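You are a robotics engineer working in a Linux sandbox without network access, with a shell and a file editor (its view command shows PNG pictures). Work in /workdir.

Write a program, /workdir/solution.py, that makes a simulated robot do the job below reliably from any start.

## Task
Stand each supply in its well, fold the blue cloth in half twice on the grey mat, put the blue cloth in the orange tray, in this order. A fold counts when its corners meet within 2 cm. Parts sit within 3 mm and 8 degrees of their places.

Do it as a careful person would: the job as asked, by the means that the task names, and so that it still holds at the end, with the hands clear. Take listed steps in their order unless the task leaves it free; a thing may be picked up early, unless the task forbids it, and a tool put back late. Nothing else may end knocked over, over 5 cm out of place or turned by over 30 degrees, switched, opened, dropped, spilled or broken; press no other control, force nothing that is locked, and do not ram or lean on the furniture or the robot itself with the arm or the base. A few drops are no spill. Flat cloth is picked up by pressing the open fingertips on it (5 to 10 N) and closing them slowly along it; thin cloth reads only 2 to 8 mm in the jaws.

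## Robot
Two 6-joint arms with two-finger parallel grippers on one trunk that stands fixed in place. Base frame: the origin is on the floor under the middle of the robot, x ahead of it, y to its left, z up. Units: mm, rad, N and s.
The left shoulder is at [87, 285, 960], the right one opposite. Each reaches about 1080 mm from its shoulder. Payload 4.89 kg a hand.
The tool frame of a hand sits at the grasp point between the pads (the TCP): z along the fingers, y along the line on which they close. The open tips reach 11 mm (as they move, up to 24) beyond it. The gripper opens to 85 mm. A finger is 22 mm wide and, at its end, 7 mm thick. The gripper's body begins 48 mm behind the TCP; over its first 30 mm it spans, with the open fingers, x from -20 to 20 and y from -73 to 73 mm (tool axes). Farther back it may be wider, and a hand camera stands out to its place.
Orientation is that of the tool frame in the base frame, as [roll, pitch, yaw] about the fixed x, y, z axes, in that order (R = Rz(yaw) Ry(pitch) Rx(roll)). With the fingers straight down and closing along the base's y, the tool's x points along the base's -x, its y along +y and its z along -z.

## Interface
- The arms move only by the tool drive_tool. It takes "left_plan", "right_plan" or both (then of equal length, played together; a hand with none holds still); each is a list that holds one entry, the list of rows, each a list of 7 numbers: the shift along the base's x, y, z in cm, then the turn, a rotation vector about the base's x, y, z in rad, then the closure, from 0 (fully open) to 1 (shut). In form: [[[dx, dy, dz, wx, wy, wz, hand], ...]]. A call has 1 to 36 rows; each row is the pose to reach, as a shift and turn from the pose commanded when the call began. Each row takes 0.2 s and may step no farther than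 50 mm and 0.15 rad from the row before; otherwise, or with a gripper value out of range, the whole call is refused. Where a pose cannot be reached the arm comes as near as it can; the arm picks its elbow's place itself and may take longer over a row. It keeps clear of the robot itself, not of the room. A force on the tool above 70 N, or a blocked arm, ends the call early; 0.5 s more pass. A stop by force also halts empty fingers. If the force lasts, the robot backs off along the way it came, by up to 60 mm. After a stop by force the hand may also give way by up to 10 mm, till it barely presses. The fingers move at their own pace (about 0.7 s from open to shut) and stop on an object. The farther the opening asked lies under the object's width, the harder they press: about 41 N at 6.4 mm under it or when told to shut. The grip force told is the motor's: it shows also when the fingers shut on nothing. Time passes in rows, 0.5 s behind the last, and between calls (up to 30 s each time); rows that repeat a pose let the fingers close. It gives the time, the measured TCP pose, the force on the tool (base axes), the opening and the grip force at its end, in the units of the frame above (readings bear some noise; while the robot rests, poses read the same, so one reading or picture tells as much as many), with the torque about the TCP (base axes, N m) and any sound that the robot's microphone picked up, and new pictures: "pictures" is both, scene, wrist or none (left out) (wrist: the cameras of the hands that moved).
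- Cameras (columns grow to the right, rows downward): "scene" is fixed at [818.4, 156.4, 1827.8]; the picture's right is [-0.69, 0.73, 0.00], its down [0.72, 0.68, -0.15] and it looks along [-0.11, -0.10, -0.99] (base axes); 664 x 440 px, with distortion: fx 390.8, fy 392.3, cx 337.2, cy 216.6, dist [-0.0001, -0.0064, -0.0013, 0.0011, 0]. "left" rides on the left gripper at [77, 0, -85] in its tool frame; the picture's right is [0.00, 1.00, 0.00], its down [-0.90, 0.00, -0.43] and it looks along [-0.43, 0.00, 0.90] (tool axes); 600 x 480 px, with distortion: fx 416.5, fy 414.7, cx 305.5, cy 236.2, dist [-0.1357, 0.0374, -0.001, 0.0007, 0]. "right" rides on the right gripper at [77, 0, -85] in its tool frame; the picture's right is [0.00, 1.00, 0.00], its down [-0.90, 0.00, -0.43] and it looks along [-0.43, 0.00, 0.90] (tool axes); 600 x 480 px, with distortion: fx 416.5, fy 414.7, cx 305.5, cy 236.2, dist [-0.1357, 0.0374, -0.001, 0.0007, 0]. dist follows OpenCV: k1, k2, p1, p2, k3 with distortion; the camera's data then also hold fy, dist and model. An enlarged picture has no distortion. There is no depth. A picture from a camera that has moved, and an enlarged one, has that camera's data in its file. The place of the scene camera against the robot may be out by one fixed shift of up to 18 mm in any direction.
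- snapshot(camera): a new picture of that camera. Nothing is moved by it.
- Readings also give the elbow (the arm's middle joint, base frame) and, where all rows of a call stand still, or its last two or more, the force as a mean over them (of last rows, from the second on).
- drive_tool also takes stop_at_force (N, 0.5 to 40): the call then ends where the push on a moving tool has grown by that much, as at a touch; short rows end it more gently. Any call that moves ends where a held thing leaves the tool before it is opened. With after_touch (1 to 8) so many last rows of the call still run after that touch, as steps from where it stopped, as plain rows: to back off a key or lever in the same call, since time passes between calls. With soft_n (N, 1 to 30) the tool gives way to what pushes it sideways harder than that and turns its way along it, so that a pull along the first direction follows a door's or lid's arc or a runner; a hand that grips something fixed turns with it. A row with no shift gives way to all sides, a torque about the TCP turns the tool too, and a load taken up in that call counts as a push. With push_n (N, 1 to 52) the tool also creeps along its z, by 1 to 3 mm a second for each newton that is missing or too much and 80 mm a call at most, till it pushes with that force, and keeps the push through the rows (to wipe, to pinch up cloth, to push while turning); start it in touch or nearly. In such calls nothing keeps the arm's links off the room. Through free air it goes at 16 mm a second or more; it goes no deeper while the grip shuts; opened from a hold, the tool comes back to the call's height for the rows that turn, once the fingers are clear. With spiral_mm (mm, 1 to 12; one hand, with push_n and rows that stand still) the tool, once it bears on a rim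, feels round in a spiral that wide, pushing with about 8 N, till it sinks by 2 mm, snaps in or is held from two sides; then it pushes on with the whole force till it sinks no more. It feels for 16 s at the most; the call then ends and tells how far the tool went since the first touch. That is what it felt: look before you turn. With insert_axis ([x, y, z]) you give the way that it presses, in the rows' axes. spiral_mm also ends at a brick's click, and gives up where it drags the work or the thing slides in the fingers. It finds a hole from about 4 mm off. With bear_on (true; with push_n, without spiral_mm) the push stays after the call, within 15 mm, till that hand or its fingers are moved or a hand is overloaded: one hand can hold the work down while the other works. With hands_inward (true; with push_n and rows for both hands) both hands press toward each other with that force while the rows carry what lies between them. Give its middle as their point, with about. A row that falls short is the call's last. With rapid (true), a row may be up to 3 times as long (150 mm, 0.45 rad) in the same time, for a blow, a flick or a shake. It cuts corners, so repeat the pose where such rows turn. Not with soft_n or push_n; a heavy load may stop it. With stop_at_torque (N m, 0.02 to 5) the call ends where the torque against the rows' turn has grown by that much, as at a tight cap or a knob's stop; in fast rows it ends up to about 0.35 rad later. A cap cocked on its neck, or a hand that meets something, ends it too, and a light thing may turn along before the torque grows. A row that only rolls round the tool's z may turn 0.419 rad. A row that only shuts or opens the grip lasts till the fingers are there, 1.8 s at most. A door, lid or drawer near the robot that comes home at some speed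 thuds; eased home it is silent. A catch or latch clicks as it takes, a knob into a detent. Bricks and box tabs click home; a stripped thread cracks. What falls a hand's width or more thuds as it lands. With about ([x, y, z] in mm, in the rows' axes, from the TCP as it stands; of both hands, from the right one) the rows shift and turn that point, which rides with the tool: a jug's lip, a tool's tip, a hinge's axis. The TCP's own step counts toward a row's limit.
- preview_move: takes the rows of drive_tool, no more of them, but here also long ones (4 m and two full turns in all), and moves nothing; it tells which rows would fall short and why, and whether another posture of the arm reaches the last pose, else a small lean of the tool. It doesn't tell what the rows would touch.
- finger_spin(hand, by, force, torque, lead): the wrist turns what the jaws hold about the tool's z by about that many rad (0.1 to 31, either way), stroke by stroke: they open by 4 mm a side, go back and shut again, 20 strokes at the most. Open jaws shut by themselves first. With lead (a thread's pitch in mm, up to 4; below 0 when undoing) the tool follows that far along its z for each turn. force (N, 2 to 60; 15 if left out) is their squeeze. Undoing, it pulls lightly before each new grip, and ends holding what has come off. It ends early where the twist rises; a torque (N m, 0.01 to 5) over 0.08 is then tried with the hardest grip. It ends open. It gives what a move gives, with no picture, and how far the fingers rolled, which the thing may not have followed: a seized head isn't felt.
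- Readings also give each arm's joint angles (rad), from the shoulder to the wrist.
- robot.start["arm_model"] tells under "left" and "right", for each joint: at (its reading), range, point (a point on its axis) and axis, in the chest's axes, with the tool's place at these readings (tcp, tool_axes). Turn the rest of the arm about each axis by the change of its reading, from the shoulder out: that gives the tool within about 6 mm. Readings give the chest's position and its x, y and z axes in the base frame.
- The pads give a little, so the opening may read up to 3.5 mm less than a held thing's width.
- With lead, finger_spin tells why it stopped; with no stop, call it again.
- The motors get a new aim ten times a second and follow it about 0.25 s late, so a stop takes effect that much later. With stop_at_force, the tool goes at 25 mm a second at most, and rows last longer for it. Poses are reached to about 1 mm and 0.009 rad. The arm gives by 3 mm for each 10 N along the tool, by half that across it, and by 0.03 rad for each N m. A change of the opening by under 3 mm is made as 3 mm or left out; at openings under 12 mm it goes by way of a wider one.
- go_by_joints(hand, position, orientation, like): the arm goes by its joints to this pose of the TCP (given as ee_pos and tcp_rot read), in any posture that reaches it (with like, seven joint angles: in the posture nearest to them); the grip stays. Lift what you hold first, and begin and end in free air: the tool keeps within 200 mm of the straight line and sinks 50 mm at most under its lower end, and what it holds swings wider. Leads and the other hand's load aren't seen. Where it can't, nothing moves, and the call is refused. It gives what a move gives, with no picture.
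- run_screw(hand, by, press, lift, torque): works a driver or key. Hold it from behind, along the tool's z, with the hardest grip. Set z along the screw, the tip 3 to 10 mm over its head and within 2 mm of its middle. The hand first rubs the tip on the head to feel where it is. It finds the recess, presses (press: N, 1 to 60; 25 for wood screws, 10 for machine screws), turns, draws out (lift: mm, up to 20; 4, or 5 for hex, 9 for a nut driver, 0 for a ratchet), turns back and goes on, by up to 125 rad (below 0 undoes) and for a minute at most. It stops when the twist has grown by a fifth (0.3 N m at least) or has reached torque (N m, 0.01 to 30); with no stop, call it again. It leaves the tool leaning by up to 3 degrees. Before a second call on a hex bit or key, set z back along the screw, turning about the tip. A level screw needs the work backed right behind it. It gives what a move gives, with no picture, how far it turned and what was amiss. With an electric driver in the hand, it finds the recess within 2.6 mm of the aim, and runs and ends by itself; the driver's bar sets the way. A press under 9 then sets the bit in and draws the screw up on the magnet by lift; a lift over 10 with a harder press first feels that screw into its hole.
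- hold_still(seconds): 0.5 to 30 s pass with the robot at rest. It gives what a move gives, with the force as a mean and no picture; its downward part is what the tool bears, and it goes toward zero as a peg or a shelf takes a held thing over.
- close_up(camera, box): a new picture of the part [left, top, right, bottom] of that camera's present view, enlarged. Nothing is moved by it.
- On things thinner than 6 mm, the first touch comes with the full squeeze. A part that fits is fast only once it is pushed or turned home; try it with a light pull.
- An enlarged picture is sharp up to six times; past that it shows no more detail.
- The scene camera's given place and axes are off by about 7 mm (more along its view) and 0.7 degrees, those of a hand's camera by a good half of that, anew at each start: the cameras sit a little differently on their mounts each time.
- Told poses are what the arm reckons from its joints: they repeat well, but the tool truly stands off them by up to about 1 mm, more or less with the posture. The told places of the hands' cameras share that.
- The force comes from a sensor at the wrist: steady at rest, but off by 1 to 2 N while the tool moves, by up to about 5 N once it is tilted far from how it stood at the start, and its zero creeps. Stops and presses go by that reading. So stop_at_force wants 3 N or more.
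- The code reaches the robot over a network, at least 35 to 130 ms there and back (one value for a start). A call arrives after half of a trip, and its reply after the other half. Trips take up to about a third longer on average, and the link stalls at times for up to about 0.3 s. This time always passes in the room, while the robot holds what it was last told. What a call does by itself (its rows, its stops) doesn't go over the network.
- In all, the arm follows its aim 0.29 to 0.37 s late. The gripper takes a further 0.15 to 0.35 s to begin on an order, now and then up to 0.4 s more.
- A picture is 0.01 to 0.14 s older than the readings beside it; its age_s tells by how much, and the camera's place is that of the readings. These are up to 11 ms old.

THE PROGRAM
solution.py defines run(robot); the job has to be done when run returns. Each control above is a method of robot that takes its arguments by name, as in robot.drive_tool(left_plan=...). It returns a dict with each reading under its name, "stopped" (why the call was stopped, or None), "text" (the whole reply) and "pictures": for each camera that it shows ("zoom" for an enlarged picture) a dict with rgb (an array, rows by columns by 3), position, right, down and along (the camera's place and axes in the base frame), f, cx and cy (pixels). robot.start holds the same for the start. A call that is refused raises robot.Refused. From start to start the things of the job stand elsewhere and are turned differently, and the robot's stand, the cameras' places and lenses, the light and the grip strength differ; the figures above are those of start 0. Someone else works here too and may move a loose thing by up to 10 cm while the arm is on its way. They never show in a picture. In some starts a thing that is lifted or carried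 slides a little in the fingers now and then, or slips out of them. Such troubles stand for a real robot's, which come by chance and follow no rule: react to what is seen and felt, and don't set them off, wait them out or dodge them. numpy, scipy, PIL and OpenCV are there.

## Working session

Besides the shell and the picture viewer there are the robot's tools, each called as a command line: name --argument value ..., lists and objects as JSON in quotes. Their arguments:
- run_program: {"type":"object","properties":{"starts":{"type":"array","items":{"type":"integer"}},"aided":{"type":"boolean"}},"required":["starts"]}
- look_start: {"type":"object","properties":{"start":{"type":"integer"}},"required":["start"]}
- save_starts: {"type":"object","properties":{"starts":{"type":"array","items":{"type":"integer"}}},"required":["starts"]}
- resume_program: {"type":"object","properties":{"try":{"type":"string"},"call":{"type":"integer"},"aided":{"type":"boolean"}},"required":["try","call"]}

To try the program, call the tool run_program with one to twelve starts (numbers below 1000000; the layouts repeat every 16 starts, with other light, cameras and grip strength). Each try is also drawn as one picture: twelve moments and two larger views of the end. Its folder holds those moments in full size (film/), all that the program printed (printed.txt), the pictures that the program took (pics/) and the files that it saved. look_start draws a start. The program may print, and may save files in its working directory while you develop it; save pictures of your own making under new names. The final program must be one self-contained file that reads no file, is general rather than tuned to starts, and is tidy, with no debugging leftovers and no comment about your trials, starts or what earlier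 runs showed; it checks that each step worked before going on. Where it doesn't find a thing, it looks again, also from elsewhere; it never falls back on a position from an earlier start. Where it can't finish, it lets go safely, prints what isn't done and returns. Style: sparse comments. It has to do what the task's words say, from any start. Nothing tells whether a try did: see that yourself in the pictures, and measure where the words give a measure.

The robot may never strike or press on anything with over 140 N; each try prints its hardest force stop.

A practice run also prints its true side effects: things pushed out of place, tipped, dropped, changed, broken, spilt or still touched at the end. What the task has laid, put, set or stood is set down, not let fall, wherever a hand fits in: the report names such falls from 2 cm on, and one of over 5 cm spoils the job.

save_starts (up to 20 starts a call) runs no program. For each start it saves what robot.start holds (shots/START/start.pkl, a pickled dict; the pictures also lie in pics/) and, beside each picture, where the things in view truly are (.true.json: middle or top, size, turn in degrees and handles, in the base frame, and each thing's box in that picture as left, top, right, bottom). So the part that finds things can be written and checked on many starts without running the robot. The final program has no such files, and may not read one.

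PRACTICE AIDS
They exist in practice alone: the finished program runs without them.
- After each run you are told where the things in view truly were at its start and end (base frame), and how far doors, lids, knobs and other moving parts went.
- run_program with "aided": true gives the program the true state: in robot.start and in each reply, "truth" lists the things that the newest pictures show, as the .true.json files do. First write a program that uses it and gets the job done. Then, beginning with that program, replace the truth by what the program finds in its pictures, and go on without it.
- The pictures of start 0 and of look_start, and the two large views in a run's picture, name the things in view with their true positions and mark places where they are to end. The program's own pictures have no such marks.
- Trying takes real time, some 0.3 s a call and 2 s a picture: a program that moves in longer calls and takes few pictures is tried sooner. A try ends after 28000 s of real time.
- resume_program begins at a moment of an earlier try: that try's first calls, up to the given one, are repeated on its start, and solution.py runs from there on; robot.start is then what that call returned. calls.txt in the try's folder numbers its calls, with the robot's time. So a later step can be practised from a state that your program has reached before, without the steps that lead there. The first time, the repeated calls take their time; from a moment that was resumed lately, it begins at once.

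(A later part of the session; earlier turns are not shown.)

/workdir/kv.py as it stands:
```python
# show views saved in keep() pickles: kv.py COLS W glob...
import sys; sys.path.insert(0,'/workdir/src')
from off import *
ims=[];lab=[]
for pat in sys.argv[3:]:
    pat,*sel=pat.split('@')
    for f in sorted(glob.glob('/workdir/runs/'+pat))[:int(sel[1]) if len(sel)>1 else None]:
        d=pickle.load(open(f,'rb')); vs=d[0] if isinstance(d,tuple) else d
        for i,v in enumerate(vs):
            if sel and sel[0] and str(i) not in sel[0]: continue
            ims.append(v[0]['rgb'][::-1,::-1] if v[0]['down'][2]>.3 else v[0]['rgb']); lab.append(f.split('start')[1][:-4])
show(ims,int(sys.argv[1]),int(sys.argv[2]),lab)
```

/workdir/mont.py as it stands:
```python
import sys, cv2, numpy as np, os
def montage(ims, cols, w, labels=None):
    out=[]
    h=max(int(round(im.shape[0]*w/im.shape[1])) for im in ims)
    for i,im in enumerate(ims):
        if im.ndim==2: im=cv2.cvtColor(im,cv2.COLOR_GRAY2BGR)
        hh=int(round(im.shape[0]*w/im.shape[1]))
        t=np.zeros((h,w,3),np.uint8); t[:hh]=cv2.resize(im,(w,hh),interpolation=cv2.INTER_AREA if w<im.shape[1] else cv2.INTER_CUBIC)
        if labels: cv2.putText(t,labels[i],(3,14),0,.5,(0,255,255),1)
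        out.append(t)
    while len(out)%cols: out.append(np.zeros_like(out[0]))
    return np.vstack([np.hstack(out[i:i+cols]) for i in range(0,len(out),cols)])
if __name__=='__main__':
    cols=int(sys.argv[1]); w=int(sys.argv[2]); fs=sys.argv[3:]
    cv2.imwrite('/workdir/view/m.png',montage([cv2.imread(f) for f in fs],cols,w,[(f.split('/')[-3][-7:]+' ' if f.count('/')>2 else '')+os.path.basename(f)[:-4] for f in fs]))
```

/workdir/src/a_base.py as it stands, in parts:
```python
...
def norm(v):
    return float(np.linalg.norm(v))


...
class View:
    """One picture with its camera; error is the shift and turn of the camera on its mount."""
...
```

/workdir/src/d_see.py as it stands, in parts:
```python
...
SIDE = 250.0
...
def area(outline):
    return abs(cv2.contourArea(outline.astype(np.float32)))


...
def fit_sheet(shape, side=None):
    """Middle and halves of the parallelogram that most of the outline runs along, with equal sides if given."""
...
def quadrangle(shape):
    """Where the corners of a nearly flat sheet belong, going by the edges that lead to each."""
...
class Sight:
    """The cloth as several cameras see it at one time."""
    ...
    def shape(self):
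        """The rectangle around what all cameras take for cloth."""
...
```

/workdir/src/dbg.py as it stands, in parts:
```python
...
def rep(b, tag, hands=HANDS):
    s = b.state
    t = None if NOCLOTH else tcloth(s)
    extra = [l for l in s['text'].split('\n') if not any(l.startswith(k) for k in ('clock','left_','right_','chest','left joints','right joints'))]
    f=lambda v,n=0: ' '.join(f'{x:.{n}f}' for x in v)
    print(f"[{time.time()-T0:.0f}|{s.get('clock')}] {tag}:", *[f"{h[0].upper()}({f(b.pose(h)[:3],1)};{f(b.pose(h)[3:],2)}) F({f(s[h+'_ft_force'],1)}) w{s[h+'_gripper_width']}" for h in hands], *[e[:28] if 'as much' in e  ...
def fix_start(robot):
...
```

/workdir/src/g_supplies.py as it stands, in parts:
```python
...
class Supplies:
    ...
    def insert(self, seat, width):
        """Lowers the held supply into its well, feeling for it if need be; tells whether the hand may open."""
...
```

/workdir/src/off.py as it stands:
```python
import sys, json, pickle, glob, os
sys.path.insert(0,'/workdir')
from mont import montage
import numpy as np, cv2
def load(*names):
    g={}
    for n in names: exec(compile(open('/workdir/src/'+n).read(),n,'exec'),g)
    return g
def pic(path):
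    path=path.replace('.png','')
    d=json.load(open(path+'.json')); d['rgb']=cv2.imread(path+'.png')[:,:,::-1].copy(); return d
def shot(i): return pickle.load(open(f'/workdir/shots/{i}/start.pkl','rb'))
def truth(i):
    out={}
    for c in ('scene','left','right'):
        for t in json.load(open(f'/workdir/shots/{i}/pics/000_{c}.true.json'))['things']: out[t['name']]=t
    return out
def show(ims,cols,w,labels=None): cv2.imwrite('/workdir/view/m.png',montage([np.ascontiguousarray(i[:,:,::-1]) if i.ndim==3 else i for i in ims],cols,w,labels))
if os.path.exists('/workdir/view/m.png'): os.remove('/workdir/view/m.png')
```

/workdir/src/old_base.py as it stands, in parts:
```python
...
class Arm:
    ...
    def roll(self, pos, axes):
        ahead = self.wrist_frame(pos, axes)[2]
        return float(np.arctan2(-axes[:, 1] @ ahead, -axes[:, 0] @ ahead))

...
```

```bash
cd /workdir && grep -E "MOVE|slid|shove|plan .*left|STOPPED|TROUBLE|SEEN|extra|QUAD|blunt" runs/043_start4/log.txt | sed -E 's/array//g; s/stops so far.*//; s/  +/ /g; s/gaps.*//; s/\(\x27[0-9].*//' | awk '{ if ($2=="SEEN") print $1,$2,$3,$4,$5,$NF; else if ($2=="slid:") {} else if ($2=="plan") print substr($0,1,30); else if ($2=="shove" && $3=="inf") {} else print substr($0,1,100)}' | head -70; python3 kv.py 7 220 '043_start4/k*_look.pkl@0'
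```

```text
[21] SEEN k1 [ 607. 0.33
[44] plan (250.0, 250.0) 1.62 
[44] shove 0.0 1 ((([ 528.371, -532.229]), 0),)
[118] SEEN k2 [ 516. 0.34
[130] plan (250.0, 250.0) 1.15
[130] shove 0.0 1 ((([ 528.371, -532.229]), 0.6),)
[192] SEEN k3 [ 510. 0.36
[195] plan (250.0, 250.0) 1.24
[195] MOVE 3.07 (250.0, 250.0) [([ 568., -613.]), ([ 560., -428.])]
[312] extra 17.0
[358] SEEN k4 [ 553. 0.43
[367] MOVE 0.22 (130.0, 310.0) [([ 521., -527.])]
[496] SEEN k5 [ 541. 0.53
[497] plan (250.0, 250.0) 1.18
[497] MOVE 1.16 (250.0, 250.0) [([ 645., -551.]), ([ 449., -464.])]
[580] extra 2.9
[632] SEEN k6 [ 584. 0.68
[638] MOVE 0.2 (130.0, 310.0) [([ 453., -502.])]
[770] SEEN k7 [ 579. 0.41
[770] MOVE 0.16 (130.0, 310.0) [([ 711., -623.])]
[898] SEEN k8 [ 567. 0.39
[899] plan (250.0, 250.0) 2.01
[899] shove 0.0 1 ((([ 528.371, -532.229]), 0.6),)
[941] SEEN k9 [ 517. 0.38
[942] plan (250.0, 250.0) 2.77
[942] MOVE 1.55 (250.0, 250.0) [([ 634., -494.]), ([ 563., -456.])]
[994|339.3] STOPPED: R(580.9 -540.2 1002.0;-0.44 -0.58 0.27) F(-6.6 5.3 -1.3) w2.0 L(506.3 -499.6 99
[1005] TRAVEL TROUBLE {'left': ([ 397.445, -582.713, 1012.338, -1.566, 0.144, -0.809]), 'right': ([ 
[1052] SEEN k10 [ 607. 0.5
[1053] MOVE 0.27 (130.0, 310.0) [([ 692., -509.])]
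[1144] SEEN k11 [ 520. 0.37
[1152] plan (250.0, 250.0) 1.5
[1152] MOVE 2.26 (250.0, 250.0) [([ 641., -584.]), ([ 437., -467.])]
[1259] extra 17.0
[1299] SEEN k12 [ 579. 0.46
[1304] shove 0.0 1 ((([ 528.371, -532.229]), 0),)
[1339] SEEN k13 [ 520. 0.46
[1342] MOVE 0.25 (130.0, 310.0) [([ 638., -596.])]
[1441] SEEN k14 [ 547. 0.45
[1442] plan (250.0, 250.0) 1.1
[1442] MOVE 1.13 (250.0, 250.0) [([ 595., -560.]), ([ 442., -456.])]
[1548] extra -9.53
[1583] SEEN k15 [ 596. 0.6
[1589] plan (250.0, 250.0) 1.1
[1589] shove 0.0 1 ((([ 528.371, -532.229]), -0.6),)
[1623] SEEN k16 [ 545. 0.59
[1627] plan (250.0, 250.0) 1.2
[1627] MOVE 1.96 (250.0, 250.0) [([ 573., -406.]), ([ 437., -486.])]
[1731] extra 5.73
[1763] SEEN k17 [ 559. 0.83
[1763] blunt [7. 8. 4. 3.] 0.85
[1763] QUAD [254. 211. 198. 238.] [307. 326.]
[1794] SEEN k18 [ 570. 0.88
[1794] blunt [10. 5. 1. 3.] 0.91
[1794] QUAD [252. 182. 238. 248.] [323. 325.]
[1815] SEEN k19 [ 571. 0.88
[1815] blunt [9. 4. 1. 2.] 0.91
[1815] QUAD [250. 196. 231. 245.] [326. 324.]
[1835] SEEN k20 [ 572. 0.89
[1835] blunt [10. 5. 3. 3.] 0.92
[1835] QUAD [252. 209. 231. 244.] [333. 327.]
```

View /workdir/view/m.png

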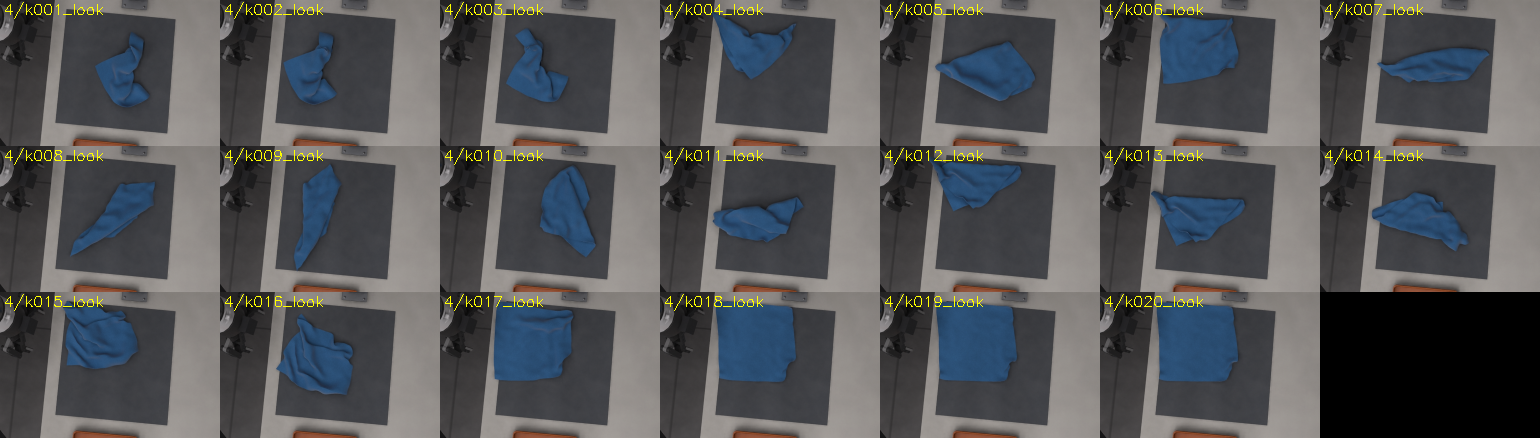

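```bash
cd /workdir && for k in 4 36; do echo == $k; grep -E "pinch:|up:|taut:|down:|STOPPED" runs/043_start$k/log.txt | grep "L(.*R(\|R(.*L(" | sed -E 's/^\[[0-9|.]+\] //; s/\(\x27[0-9].*//; s/\.[0-9]([ ;])/\1/g' | cut -c1-175 | head -20; done; python3 kv.py 7 220 '043_start36/k*_look.pkl@0'
```

```text
== 4
pinch: R(568 -613 743;-0.18 0.00 -0.00) F(-1 1 9.3) w3 L(571 -442 746;-0.86 0.24 -0.28) F(-1 -0 7.7) w2 
up: R(477 -662 1003;0.00 -0.01 0.00) F(0 -0 -0.4) w3 L(384 -569 1005;-1.56 0.15 -0.72) F(0 0 -0.5) w2 
taut: L(350 -534 1006;-1.56 0.01 -0.63) F(0 -0 -0.2) w2 R(512 -697 1003;0.00 -0.01 0.00) F(0 -0 -0.2) w3 
down: R(698 -504 747;0.00 -0.01 0.00) F(0 0 0.3) w3 L(540 -345 749;-1.56 0.00 -0.36) F(0 -0 0.3) w2 
pinch: R(645 -551 744;0.71 0.01 -0.01) F(0 -0 6.6) w3 L(460 -479 745;-0.87 0.24 -0.28) F(-1 0 9.2) w3 
up: R(477 -661 1003;0.01 -0.01 0.01) F(0 0 -0.2) w3 L(385 -569 1004;-1.57 0.14 -0.71) F(1 0 0.1) w3 
taut: L(360 -543 1004;-1.57 0.00 -0.62) F(2 -1 -0.1) w3 R(502 -687 1002;0.01 -0.01 0.01) F(-1 2 0.3) w3 stopped in row 18 (right han 
down: R(689 -494 750;0.00 0.01 -0.01) F(0 0 0.2) w3 L(549 -356 755;-1.56 0.00 -0.36) F(1 -0 0.1) w3 
pinch: R(619 -483 748;-0.65 -0.49 0.38) F(0 -0 10.0) w2 L(567 -477 748;-1.34 0.13 -0.54) F(-0 -1 10.2) w10 
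STOPPED: R(580 -540 1002;-0.44 -0.58 0.27) F(-6 5 -1.3) w2 L(506 -499 995;-1.40 0.32 -0.54) F(6 -4 0.8) w3 left hand out of reach, approached as far as the arm can: row 15 (ro
up: R(464 -649 1013;0.01 -0.63 -0.00) F(-0 0 -0.8) w2 L(397 -582 1011;-1.57 0.14 -0.81) F(0 0 -0.1) w0 
down: R(687 -492 757;0.00 -0.27 -0.00) F(0 0 -0.5) w2 L(552 -358 756;-1.56 0.00 -0.54) F(0 0 0.4) w0 
pinch: R(642 -584 743;0.60 0.01 0.00) F(0 -0 8.1) w3 L(441 -484 746;1.84 0.07 -0.27) F(1 0 7.6) w3 
up: R(476 -661 1003;0.01 -0.01 -0.00) F(0 0 -0.1) w2 L(385 -569 1004;1.58 0.15 -0.71) F(0 0 0.1) w2 
taut: L(349 -534 1004;1.58 0.00 -0.62) F(1 -0 0.4) w2 R(512 -696 1003;0.01 -0.01 -0.00) F(-0 1 -0.1) w2 
down: R(699 -503 747;0.00 -0.01 0.01) F(0 0 0.2) w2 L(540 -345 748;1.58 0.00 -0.26) F(0 -0 0.9) w2 
pinch: R(596 -559 746;0.09 0.01 -0.00) F(-0 0 7.9) w2 L(461 -460 747;-0.19 0.44 -0.09) F(-0 -1 8.0) w4 
up: R(476 -661 1003;0.01 -0.00 0.00) F(0 0 0.3) w2 L(385 -568 1004;-1.56 0.15 -0.72) F(0 0 -0.5) w3 
taut: L(368 -552 1004;-1.56 0.03 -0.64) F(2 -0 -0.1) w4 R(493 -678 1003;0.00 -0.00 0.01) F(-0 1 0.1) w2 stopped in row 13 (right han 
down: R(680 -485 751;0.01 0.00 -0.00) F(-0 0 0.2) w2 L(558 -365 755;-1.57 -0.01 -0.45) F(1 -0 0.6) w4 
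== 36
pinch: R(568 -609 743;-0.26 0.00 0.00) F(-1 0 6.3) w2 L(579 -449 746;-1.11 0.20 -0.41) F(-2 0 9.6) w3 
up: R(477 -660 1003;-0.01 -0.00 -0.01) F(-0 -0 -0.8) w2 L(385 -567 1004;-1.57 0.14 -0.72) F(-2 -0 0.5) w3 
taut: L(350 -531 1005;-1.58 0.00 -0.63) F(-1 -1 0.1) w3 R(512 -696 1002;-0.01 -0.00 -0.01) F(-0 -0 -1.1) w2 
down: R(700 -504 747;-0.01 -0.00 -0.01) F(0 -0 -0.1) w2 L(543 -345 749;-1.58 0.00 -0.45) F(-1 -1 1.4) w3 
pinch: R(602 -565 744;-0.81 -0.06 0.07) F(0 -1 7.2) w3 L(534 -477 748;-1.19 0.18 -0.42) F(-3 -1 10.5) w3 
up: R(464 -647 1004;-0.01 -0.09 -0.01) F(0 -0 1.0) w3 L(398 -579 1006;-1.57 0.14 -0.80) F(-3 -1 0.4) w3 
taut: L(390 -570 1005;-1.57 0.10 -0.75) F(-0 -3 0.8) w3 R(473 -655 1004;-0.01 -0.10 -0.00) F(-1 1 0.8) w3 stopped in row 8 (right hand 
down: R(662 -466 753;-0.00 -0.09 -0.00) F(-0 -0 1.4) w3 L(582 -384 755;-1.57 -0.01 -0.44) F(-0 -2 1.8) w3 
pinch: R(679 -473 750;-1.07 -0.30 0.55) F(-2 -1 8.5) w3 L(589 -391 745;1.57 -0.00 -0.28) F(-1 -2 8.8) w10 
up: R(465 -647 1010;-0.00 -0.63 0.15) F(2 -1 2.5) w3 L(398 -579 1003;1.56 0.14 -0.80) F(-2 -1 0.5) w4 
taut: L(390 -571 1003;1.56 0.10 -0.75) F(-1 -3 0.3) w4 R(473 -655 1010;-0.00 -0.60 0.10) F(0 0 3.1) w3 stopped in row 8 (left hand) 
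down: R(662 -465 757;-0.01 -0.35 -0.00) F(0 -0 3.3) w3 L(582 -385 755;1.57 -0.01 -0.53) F(-0 -3 -0.4) w4 
pinch: R(629 -522 743;-0.33 0.00 0.00) F(-1 -1 6.4) w4 L(553 -444 747;-1.40 0.07 -0.37) F(-2 0 9.8) w6 
up: R(464 -647 1004;-0.01 -0.01 -0.13) F(-0 0 0.4) w4 L(398 -579 1003;-1.58 0.41 -0.72) F(-3 -1 -0.1) w4 
taut: L(391 -571 1003;-1.57 0.34 -0.69) F(-1 -2 -0.6) w4 R(472 -655 1003;-0.01 -0.00 -0.10) F(-2 2 0.6) w4 stopped in row 7 (left hand) 
down: R(661 -464 752;-0.00 0.00 0.01) F(-0 0 0.3) w4 L(582 -385 754;-1.57 -0.01 -0.36) F(-1 -1 -0.5) w4 
pinch: R(628 -555 745;0.57 0.00 0.01) F(-2 -0 7.4) w9 L(474 -477 746;-0.78 0.26 -0.26) F(1 -0 8.9) w4 
up: R(477 -660 1003;-0.01 -0.00 -0.01) F(-0 0 -0.1) w2 L(385 -567 1004;-1.57 0.13 -0.72) F(-2 -1 0.5) w2 
taut: L(368 -550 1004;-1.57 0.02 -0.64) F(0 -3 -0.5) w2 R(494 -677 1002;-0.01 -0.01 -0.00) F(-2 1 0.0) w2 stopped in row 13 (left hand 
down: R(682 -486 752;-0.00 0.01 -0.00) F(-0 -0 1.2) w2 L(561 -364 755;-1.57 -0.01 -0.36) F(-0 -2 -0.1) w2 
```

View /workdir/view/m.png

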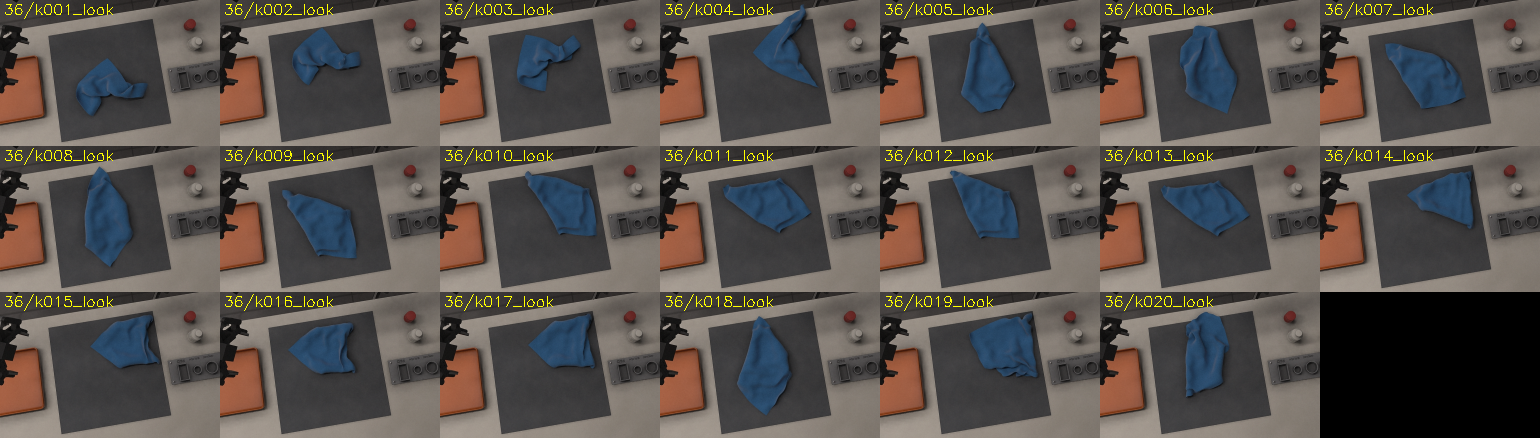

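```bash
cd /workdir && cat src/off.py && cat > /tmp/b1.py <<'EOF'
import sys; sys.path.insert(0,'/workdir/src')
from off import *
out=[]
for f in sorted(glob.glob('/workdir/runs/04[3]_start*/k*_look.pkl')+glob.glob('/workdir/runs/037_start*/k*_look.pkl')):
    vs,white,near,z,t,_=pickle.load(open(f,'rb'))
    if t['lies_open']<0.6 or min(c[2] for c in t['own_corners'])<740: continue
    S=Sight([View(*v) for v in vs],white,near,z); sh=S.shape(); a=area(sh.outline)/62500
    q=quadrangle(sh); m,h=fit_sheet(sh,SIDE); ideal=m+np.array([(1,1),(-1,1),(-1,-1),(1,-1)])@h
    c=np.array(t['own_corners'])[:,:2]; deep=max(cv2.pointPolygonTest(sh.outline.astype(np.float32),tuple(map(float,p)),True) for p in c)
    sides=np.linalg.norm(c-np.roll(c,1,0),axis=1)
    bq,bi=cdist(q,sh.outline).min(1).max(),cdist(ideal,sh.outline).min(1).max()
    if max(bq,bi)>9 or sides.min()<238: out.append(f"{f.split('/')[-2].replace('_start','/')}/{f.split('/')[-1][2:4]} a{a:.2f} q{bq:.0f} i{bi:.0f} deep{deep:.0f} s{sides.min():.0f}")
for i in range(0,len(out),3): print(' | '.join(out[i:i+3]))
EOF
python3 /tmp/b1.py
```

```text
import sys, json, pickle, glob, os
sys.path.insert(0,'/workdir')
from mont import montage
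import numpy as np, cv2
def load(*names):
    g={}
    for n in names: exec(compile(open('/workdir/src/'+n).read(),n,'exec'),g)
    return g
def pic(path):
    path=path.replace('.png','')
    d=json.load(open(path+'.json')); d['rgb']=cv2.imread(path+'.png')[:,:,::-1].copy(); return d
def shot(i): return pickle.load(open(f'/workdir/shots/{i}/start.pkl','rb'))
def truth(i):
    out={}
    for c in ('scene','left','right'):
        for t in json.load(open(f'/workdir/shots/{i}/pics/000_{c}.true.json'))['things']: out[t['name']]=t
    return out
def show(ims,cols,w,labels=None): cv2.imwrite('/workdir/view/m.png',montage([np.ascontiguousarray(i[:,:,::-1]) if i.ndim==3 else i for i in ims],cols,w,labels))
if os.path.exists('/workdir/view/m.png'): os.remove('/workdir/view/m.png')Traceback (most recent call last):
  File "/tmp/b1.py", line 7, in <module>
    S=Sight([View(*v) for v in vs],white,near,z); sh=S.shape(); a=area(sh.outline)/62500
      ^^^^^
NameError: name 'Sight' is not defined
```

```bash
cd /workdir && sed -i "s/^out=\[\]/globals().update(load('a_base.py','b_plan.py','c_room.py','d_see.py','e_cloth.py','dbg.py')); out=[]/" /tmp/b1.py && python3 /tmp/b1.py
```

```text
037/0/02 a0.67 q6 i126 deep1 s150 | 037/0/03 a0.85 q19 i49 deep1 s195 | 037/0/04 a0.88 q7 i40 deep1 s209
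037/10/02 a0.97 q5 i15 deep-1 s235 | 037/11/03 a0.92 q6 i21 deep-2 s237 | 037/13/02 a0.75 q9 i37 deep13 s201
037/13/03 a0.88 q9 i39 deep19 s193 | 037/13/04 a0.88 q13 i40 deep19 s202 | 037/13/05 a0.88 q15 i42 deep17 s196
037/13/06 a0.89 q10 i43 deep3 s210 | 037/13/07 a1.00 q9 i5 deep3 s243 | 037/14/02 a0.73 q24 i106 deep4 s213
037/14/03 a0.88 q25 i30 deep-2 s216 | 037/14/04 a0.92 q12 i27 deep2 s218 | 037/14/05 a0.97 q10 i9 deep1 s236
037/2/02 a0.81 q16 i59 deep8 s204 | 037/2/03 a0.81 q28 i75 deep17 s161 | 037/2/04 a0.77 q29 i64 deep20 s178
037/2/05 a0.83 q17 i45 deep21 s192 | 037/2/06 a0.88 q16 i44 deep19 s195 | 037/2/07 a0.89 q18 i45 deep14 s201
037/2/08 a0.89 q19 i45 deep12 s204 | 037/2/09 a0.90 q18 i44 deep12 s205 | 037/2/10 a0.91 q8 i21 deep-1 s236
037/3/02 a0.86 q8 i38 deep2 s200 | 037/3/03 a0.97 q14 i17 deep1 s226 | 037/4/05 a0.60 q6 i139 deep1 s160
037/4/06 a0.60 q6 i139 deep-0 s158 | 037/4/07 a0.60 q4 i142 deep0 s155 | 037/5/04 a0.97 q3 i11 deep1 s238
037/6/02 a0.84 q8 i52 deep25 s182 | 037/6/03 a0.88 q14 i37 deep23 s190 | 037/6/04 a0.91 q5 i29 deep-2 s221
037/8/02 a0.88 q4 i25 deep-1 s228 | 037/8/03 a0.96 q9 i10 deep-1 s229 | 037/8/04 a0.96 q9 i16 deep-1 s227
037/8/08 a0.99 q10 i10 deep-2 s243 | 037/8/09 a1.01 q9 i7 deep-2 s247 | 037/9/02 a0.88 q10 i37 deep-3 s208
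037/9/03 a0.94 q9 i36 deep-1 s218 | 037/9/04 a0.95 q9 i35 deep-1 s218 | 037/9/05 a0.96 q9 i32 deep-1 s224
037/9/06 a0.96 q9 i32 deep0 s222 | 037/9/07 a0.96 q10 i31 deep-1 s226 | 037/9/08 a0.96 q4 i12 deep2 s240
043/1/02 a0.93 q7 i19 deep-1 s232 | 043/12/02 a0.89 q6 i26 deep-2 s231 | 043/13/02 a0.72 q13 i90 deep7 s171
043/13/06 a0.92 q7 i22 deep3 s240 | 043/13/07 a0.95 q4 i22 deep3 s226 | 043/13/08 a1.00 q5 i12 deep3 s237
043/13/09 a1.01 q6 i9 deep3 s241 | 043/14/02 a0.69 q20 i109 deep32 s178 | 043/14/03 a0.95 q14 i26 deep15 s214
043/15/02 a0.94 q18 i20 deep10 s229 | 043/15/03 a0.97 q4 i13 deep0 s235 | 043/2/02 a0.79 q19 i81 deep7 s214
043/2/03 a0.94 q5 i23 deep-1 s221 | 043/3/02 a0.93 q6 i24 deep1 s223 | 043/4/06 a0.68 q6 i112 deep36 s93
043/4/15 a0.58 q11 i110 deep20 s111 | 043/4/17 a0.85 q8 i74 deep24 s180 | 043/4/18 a0.91 q10 i53 deep25 s187
043/4/19 a0.91 q9 i50 deep25 s194 | 043/4/20 a0.92 q10 i49 deep25 s198 | 043/6/02 a0.86 q14 i41 deep7 s206
043/7/02 a0.96 q6 i16 deep-0 s235 | 043/8/03 a0.93 q9 i14 deep-1 s226 | 043/8/04 a0.96 q7 i10 deep-1 s228
```

```bash
cd /workdir && cat > /tmp/b2.py <<'EOF'
import sys; sys.path.insert(0,'/workdir/src')
from off import *
globals().update(load('a_base.py','b_plan.py','c_room.py','d_see.py','e_cloth.py','dbg.py'))
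for tag,dz in (('f1',2),('f2',5),('tray',7)):
  out=[]
  for f in sorted(sum((glob.glob(f'/workdir/runs/{n}_start*/k*_{tag}.pkl') for n in sys.argv[1:]),[])):
    vs,white,near,z,t,op=pickle.load(open(f,'rb'))
    if not vs: continue
    sh=Sight([View(*v) for v in vs],white,near,z+dz).shape()
    c=np.array(t['own_corners']); g=[norm(c[i]-c[j]) for i,j in ((0,1),(2,3),(0,3),(1,2),(0,2),(1,3))]
    G=min(max(g[:2]),max(g[2:4])) if tag=='f1' else max(g)
    e=sh.sides-(250 if tag=='f1' else 125,125)
    out.append((G,f"{f.split('/')[-2].replace('_start','/')} G{G:.0f} e{e[0]:.1f},{e[1]:.1f} fill{sh.fill:.3f} A{area(sh.outline)/62500*(2 if tag=='f1' else 4):.3f}"))
  print(tag); out=[o[1] for o in sorted(out)]
  for i in range(0,len(out),3): print(' | '.join(out[i:i+3]))
EOF
python3 /tmp/b2.py 043
```

```text
f1
043/12 G5 e12.4,4.3 fill0.971 A1.054 | 043/6 G6 e12.9,4.8 fill0.959 A1.047 | 043/13 G7 e14.2,5.7 fill0.956 A1.057
043/3 G7 e10.3,7.5 fill0.946 A1.044 | 043/1 G7 e12.3,4.7 fill0.974 A1.060 | 043/7 G7 e12.1,5.3 fill0.972 A1.062
043/8 G8 e12.0,5.0 fill0.968 A1.055 | 043/2 G8 e15.6,6.4 fill0.947 A1.057 | 043/14 G10 e15.8,6.4 fill0.958 A1.071
043/15 G17 e8.0,3.2 fill0.981 A1.038
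f2
043/15 G9 e8.5,6.2 fill0.964 A1.080 | 043/6 G9 e5.6,5.5 fill0.977 A1.065 | 043/12 G10 e8.0,5.3 fill0.962 A1.067
043/1 G11 e8.7,6.0 fill0.960 A1.076 | 043/7 G12 e8.1,5.4 fill0.962 A1.068 | 043/2 G13 e8.1,5.6 fill0.957 A1.065
043/8 G13 e9.1,6.3 fill0.957 A1.079 | 043/13 G18 e10.2,7.7 fill0.952 A1.093 | 043/14 G22 e12.4,8.1 fill0.957 A1.120
043/3 G23 e12.0,8.0 fill0.931 A1.085
tray
043/1 G9 e6.5,4.8 fill0.958 A1.046 | 043/6 G9 e5.4,3.4 fill0.966 A1.035 | 043/7 G10 e4.5,4.4 fill0.970 A1.040
043/12 G11 e3.0,3.0 fill0.980 A1.028 | 043/15 G11 e5.8,4.7 fill0.969 A1.052 | 043/8 G12 e5.0,4.0 fill0.961 A1.031
043/2 G13 e6.7,4.2 fill0.965 A1.051 | 043/13 G17 e7.8,4.4 fill0.953 A1.048 | 043/3 G19 e9.3,4.8 fill0.940 A1.049
043/14 G71 e25.6,24.5 fill0.816 A1.176
```

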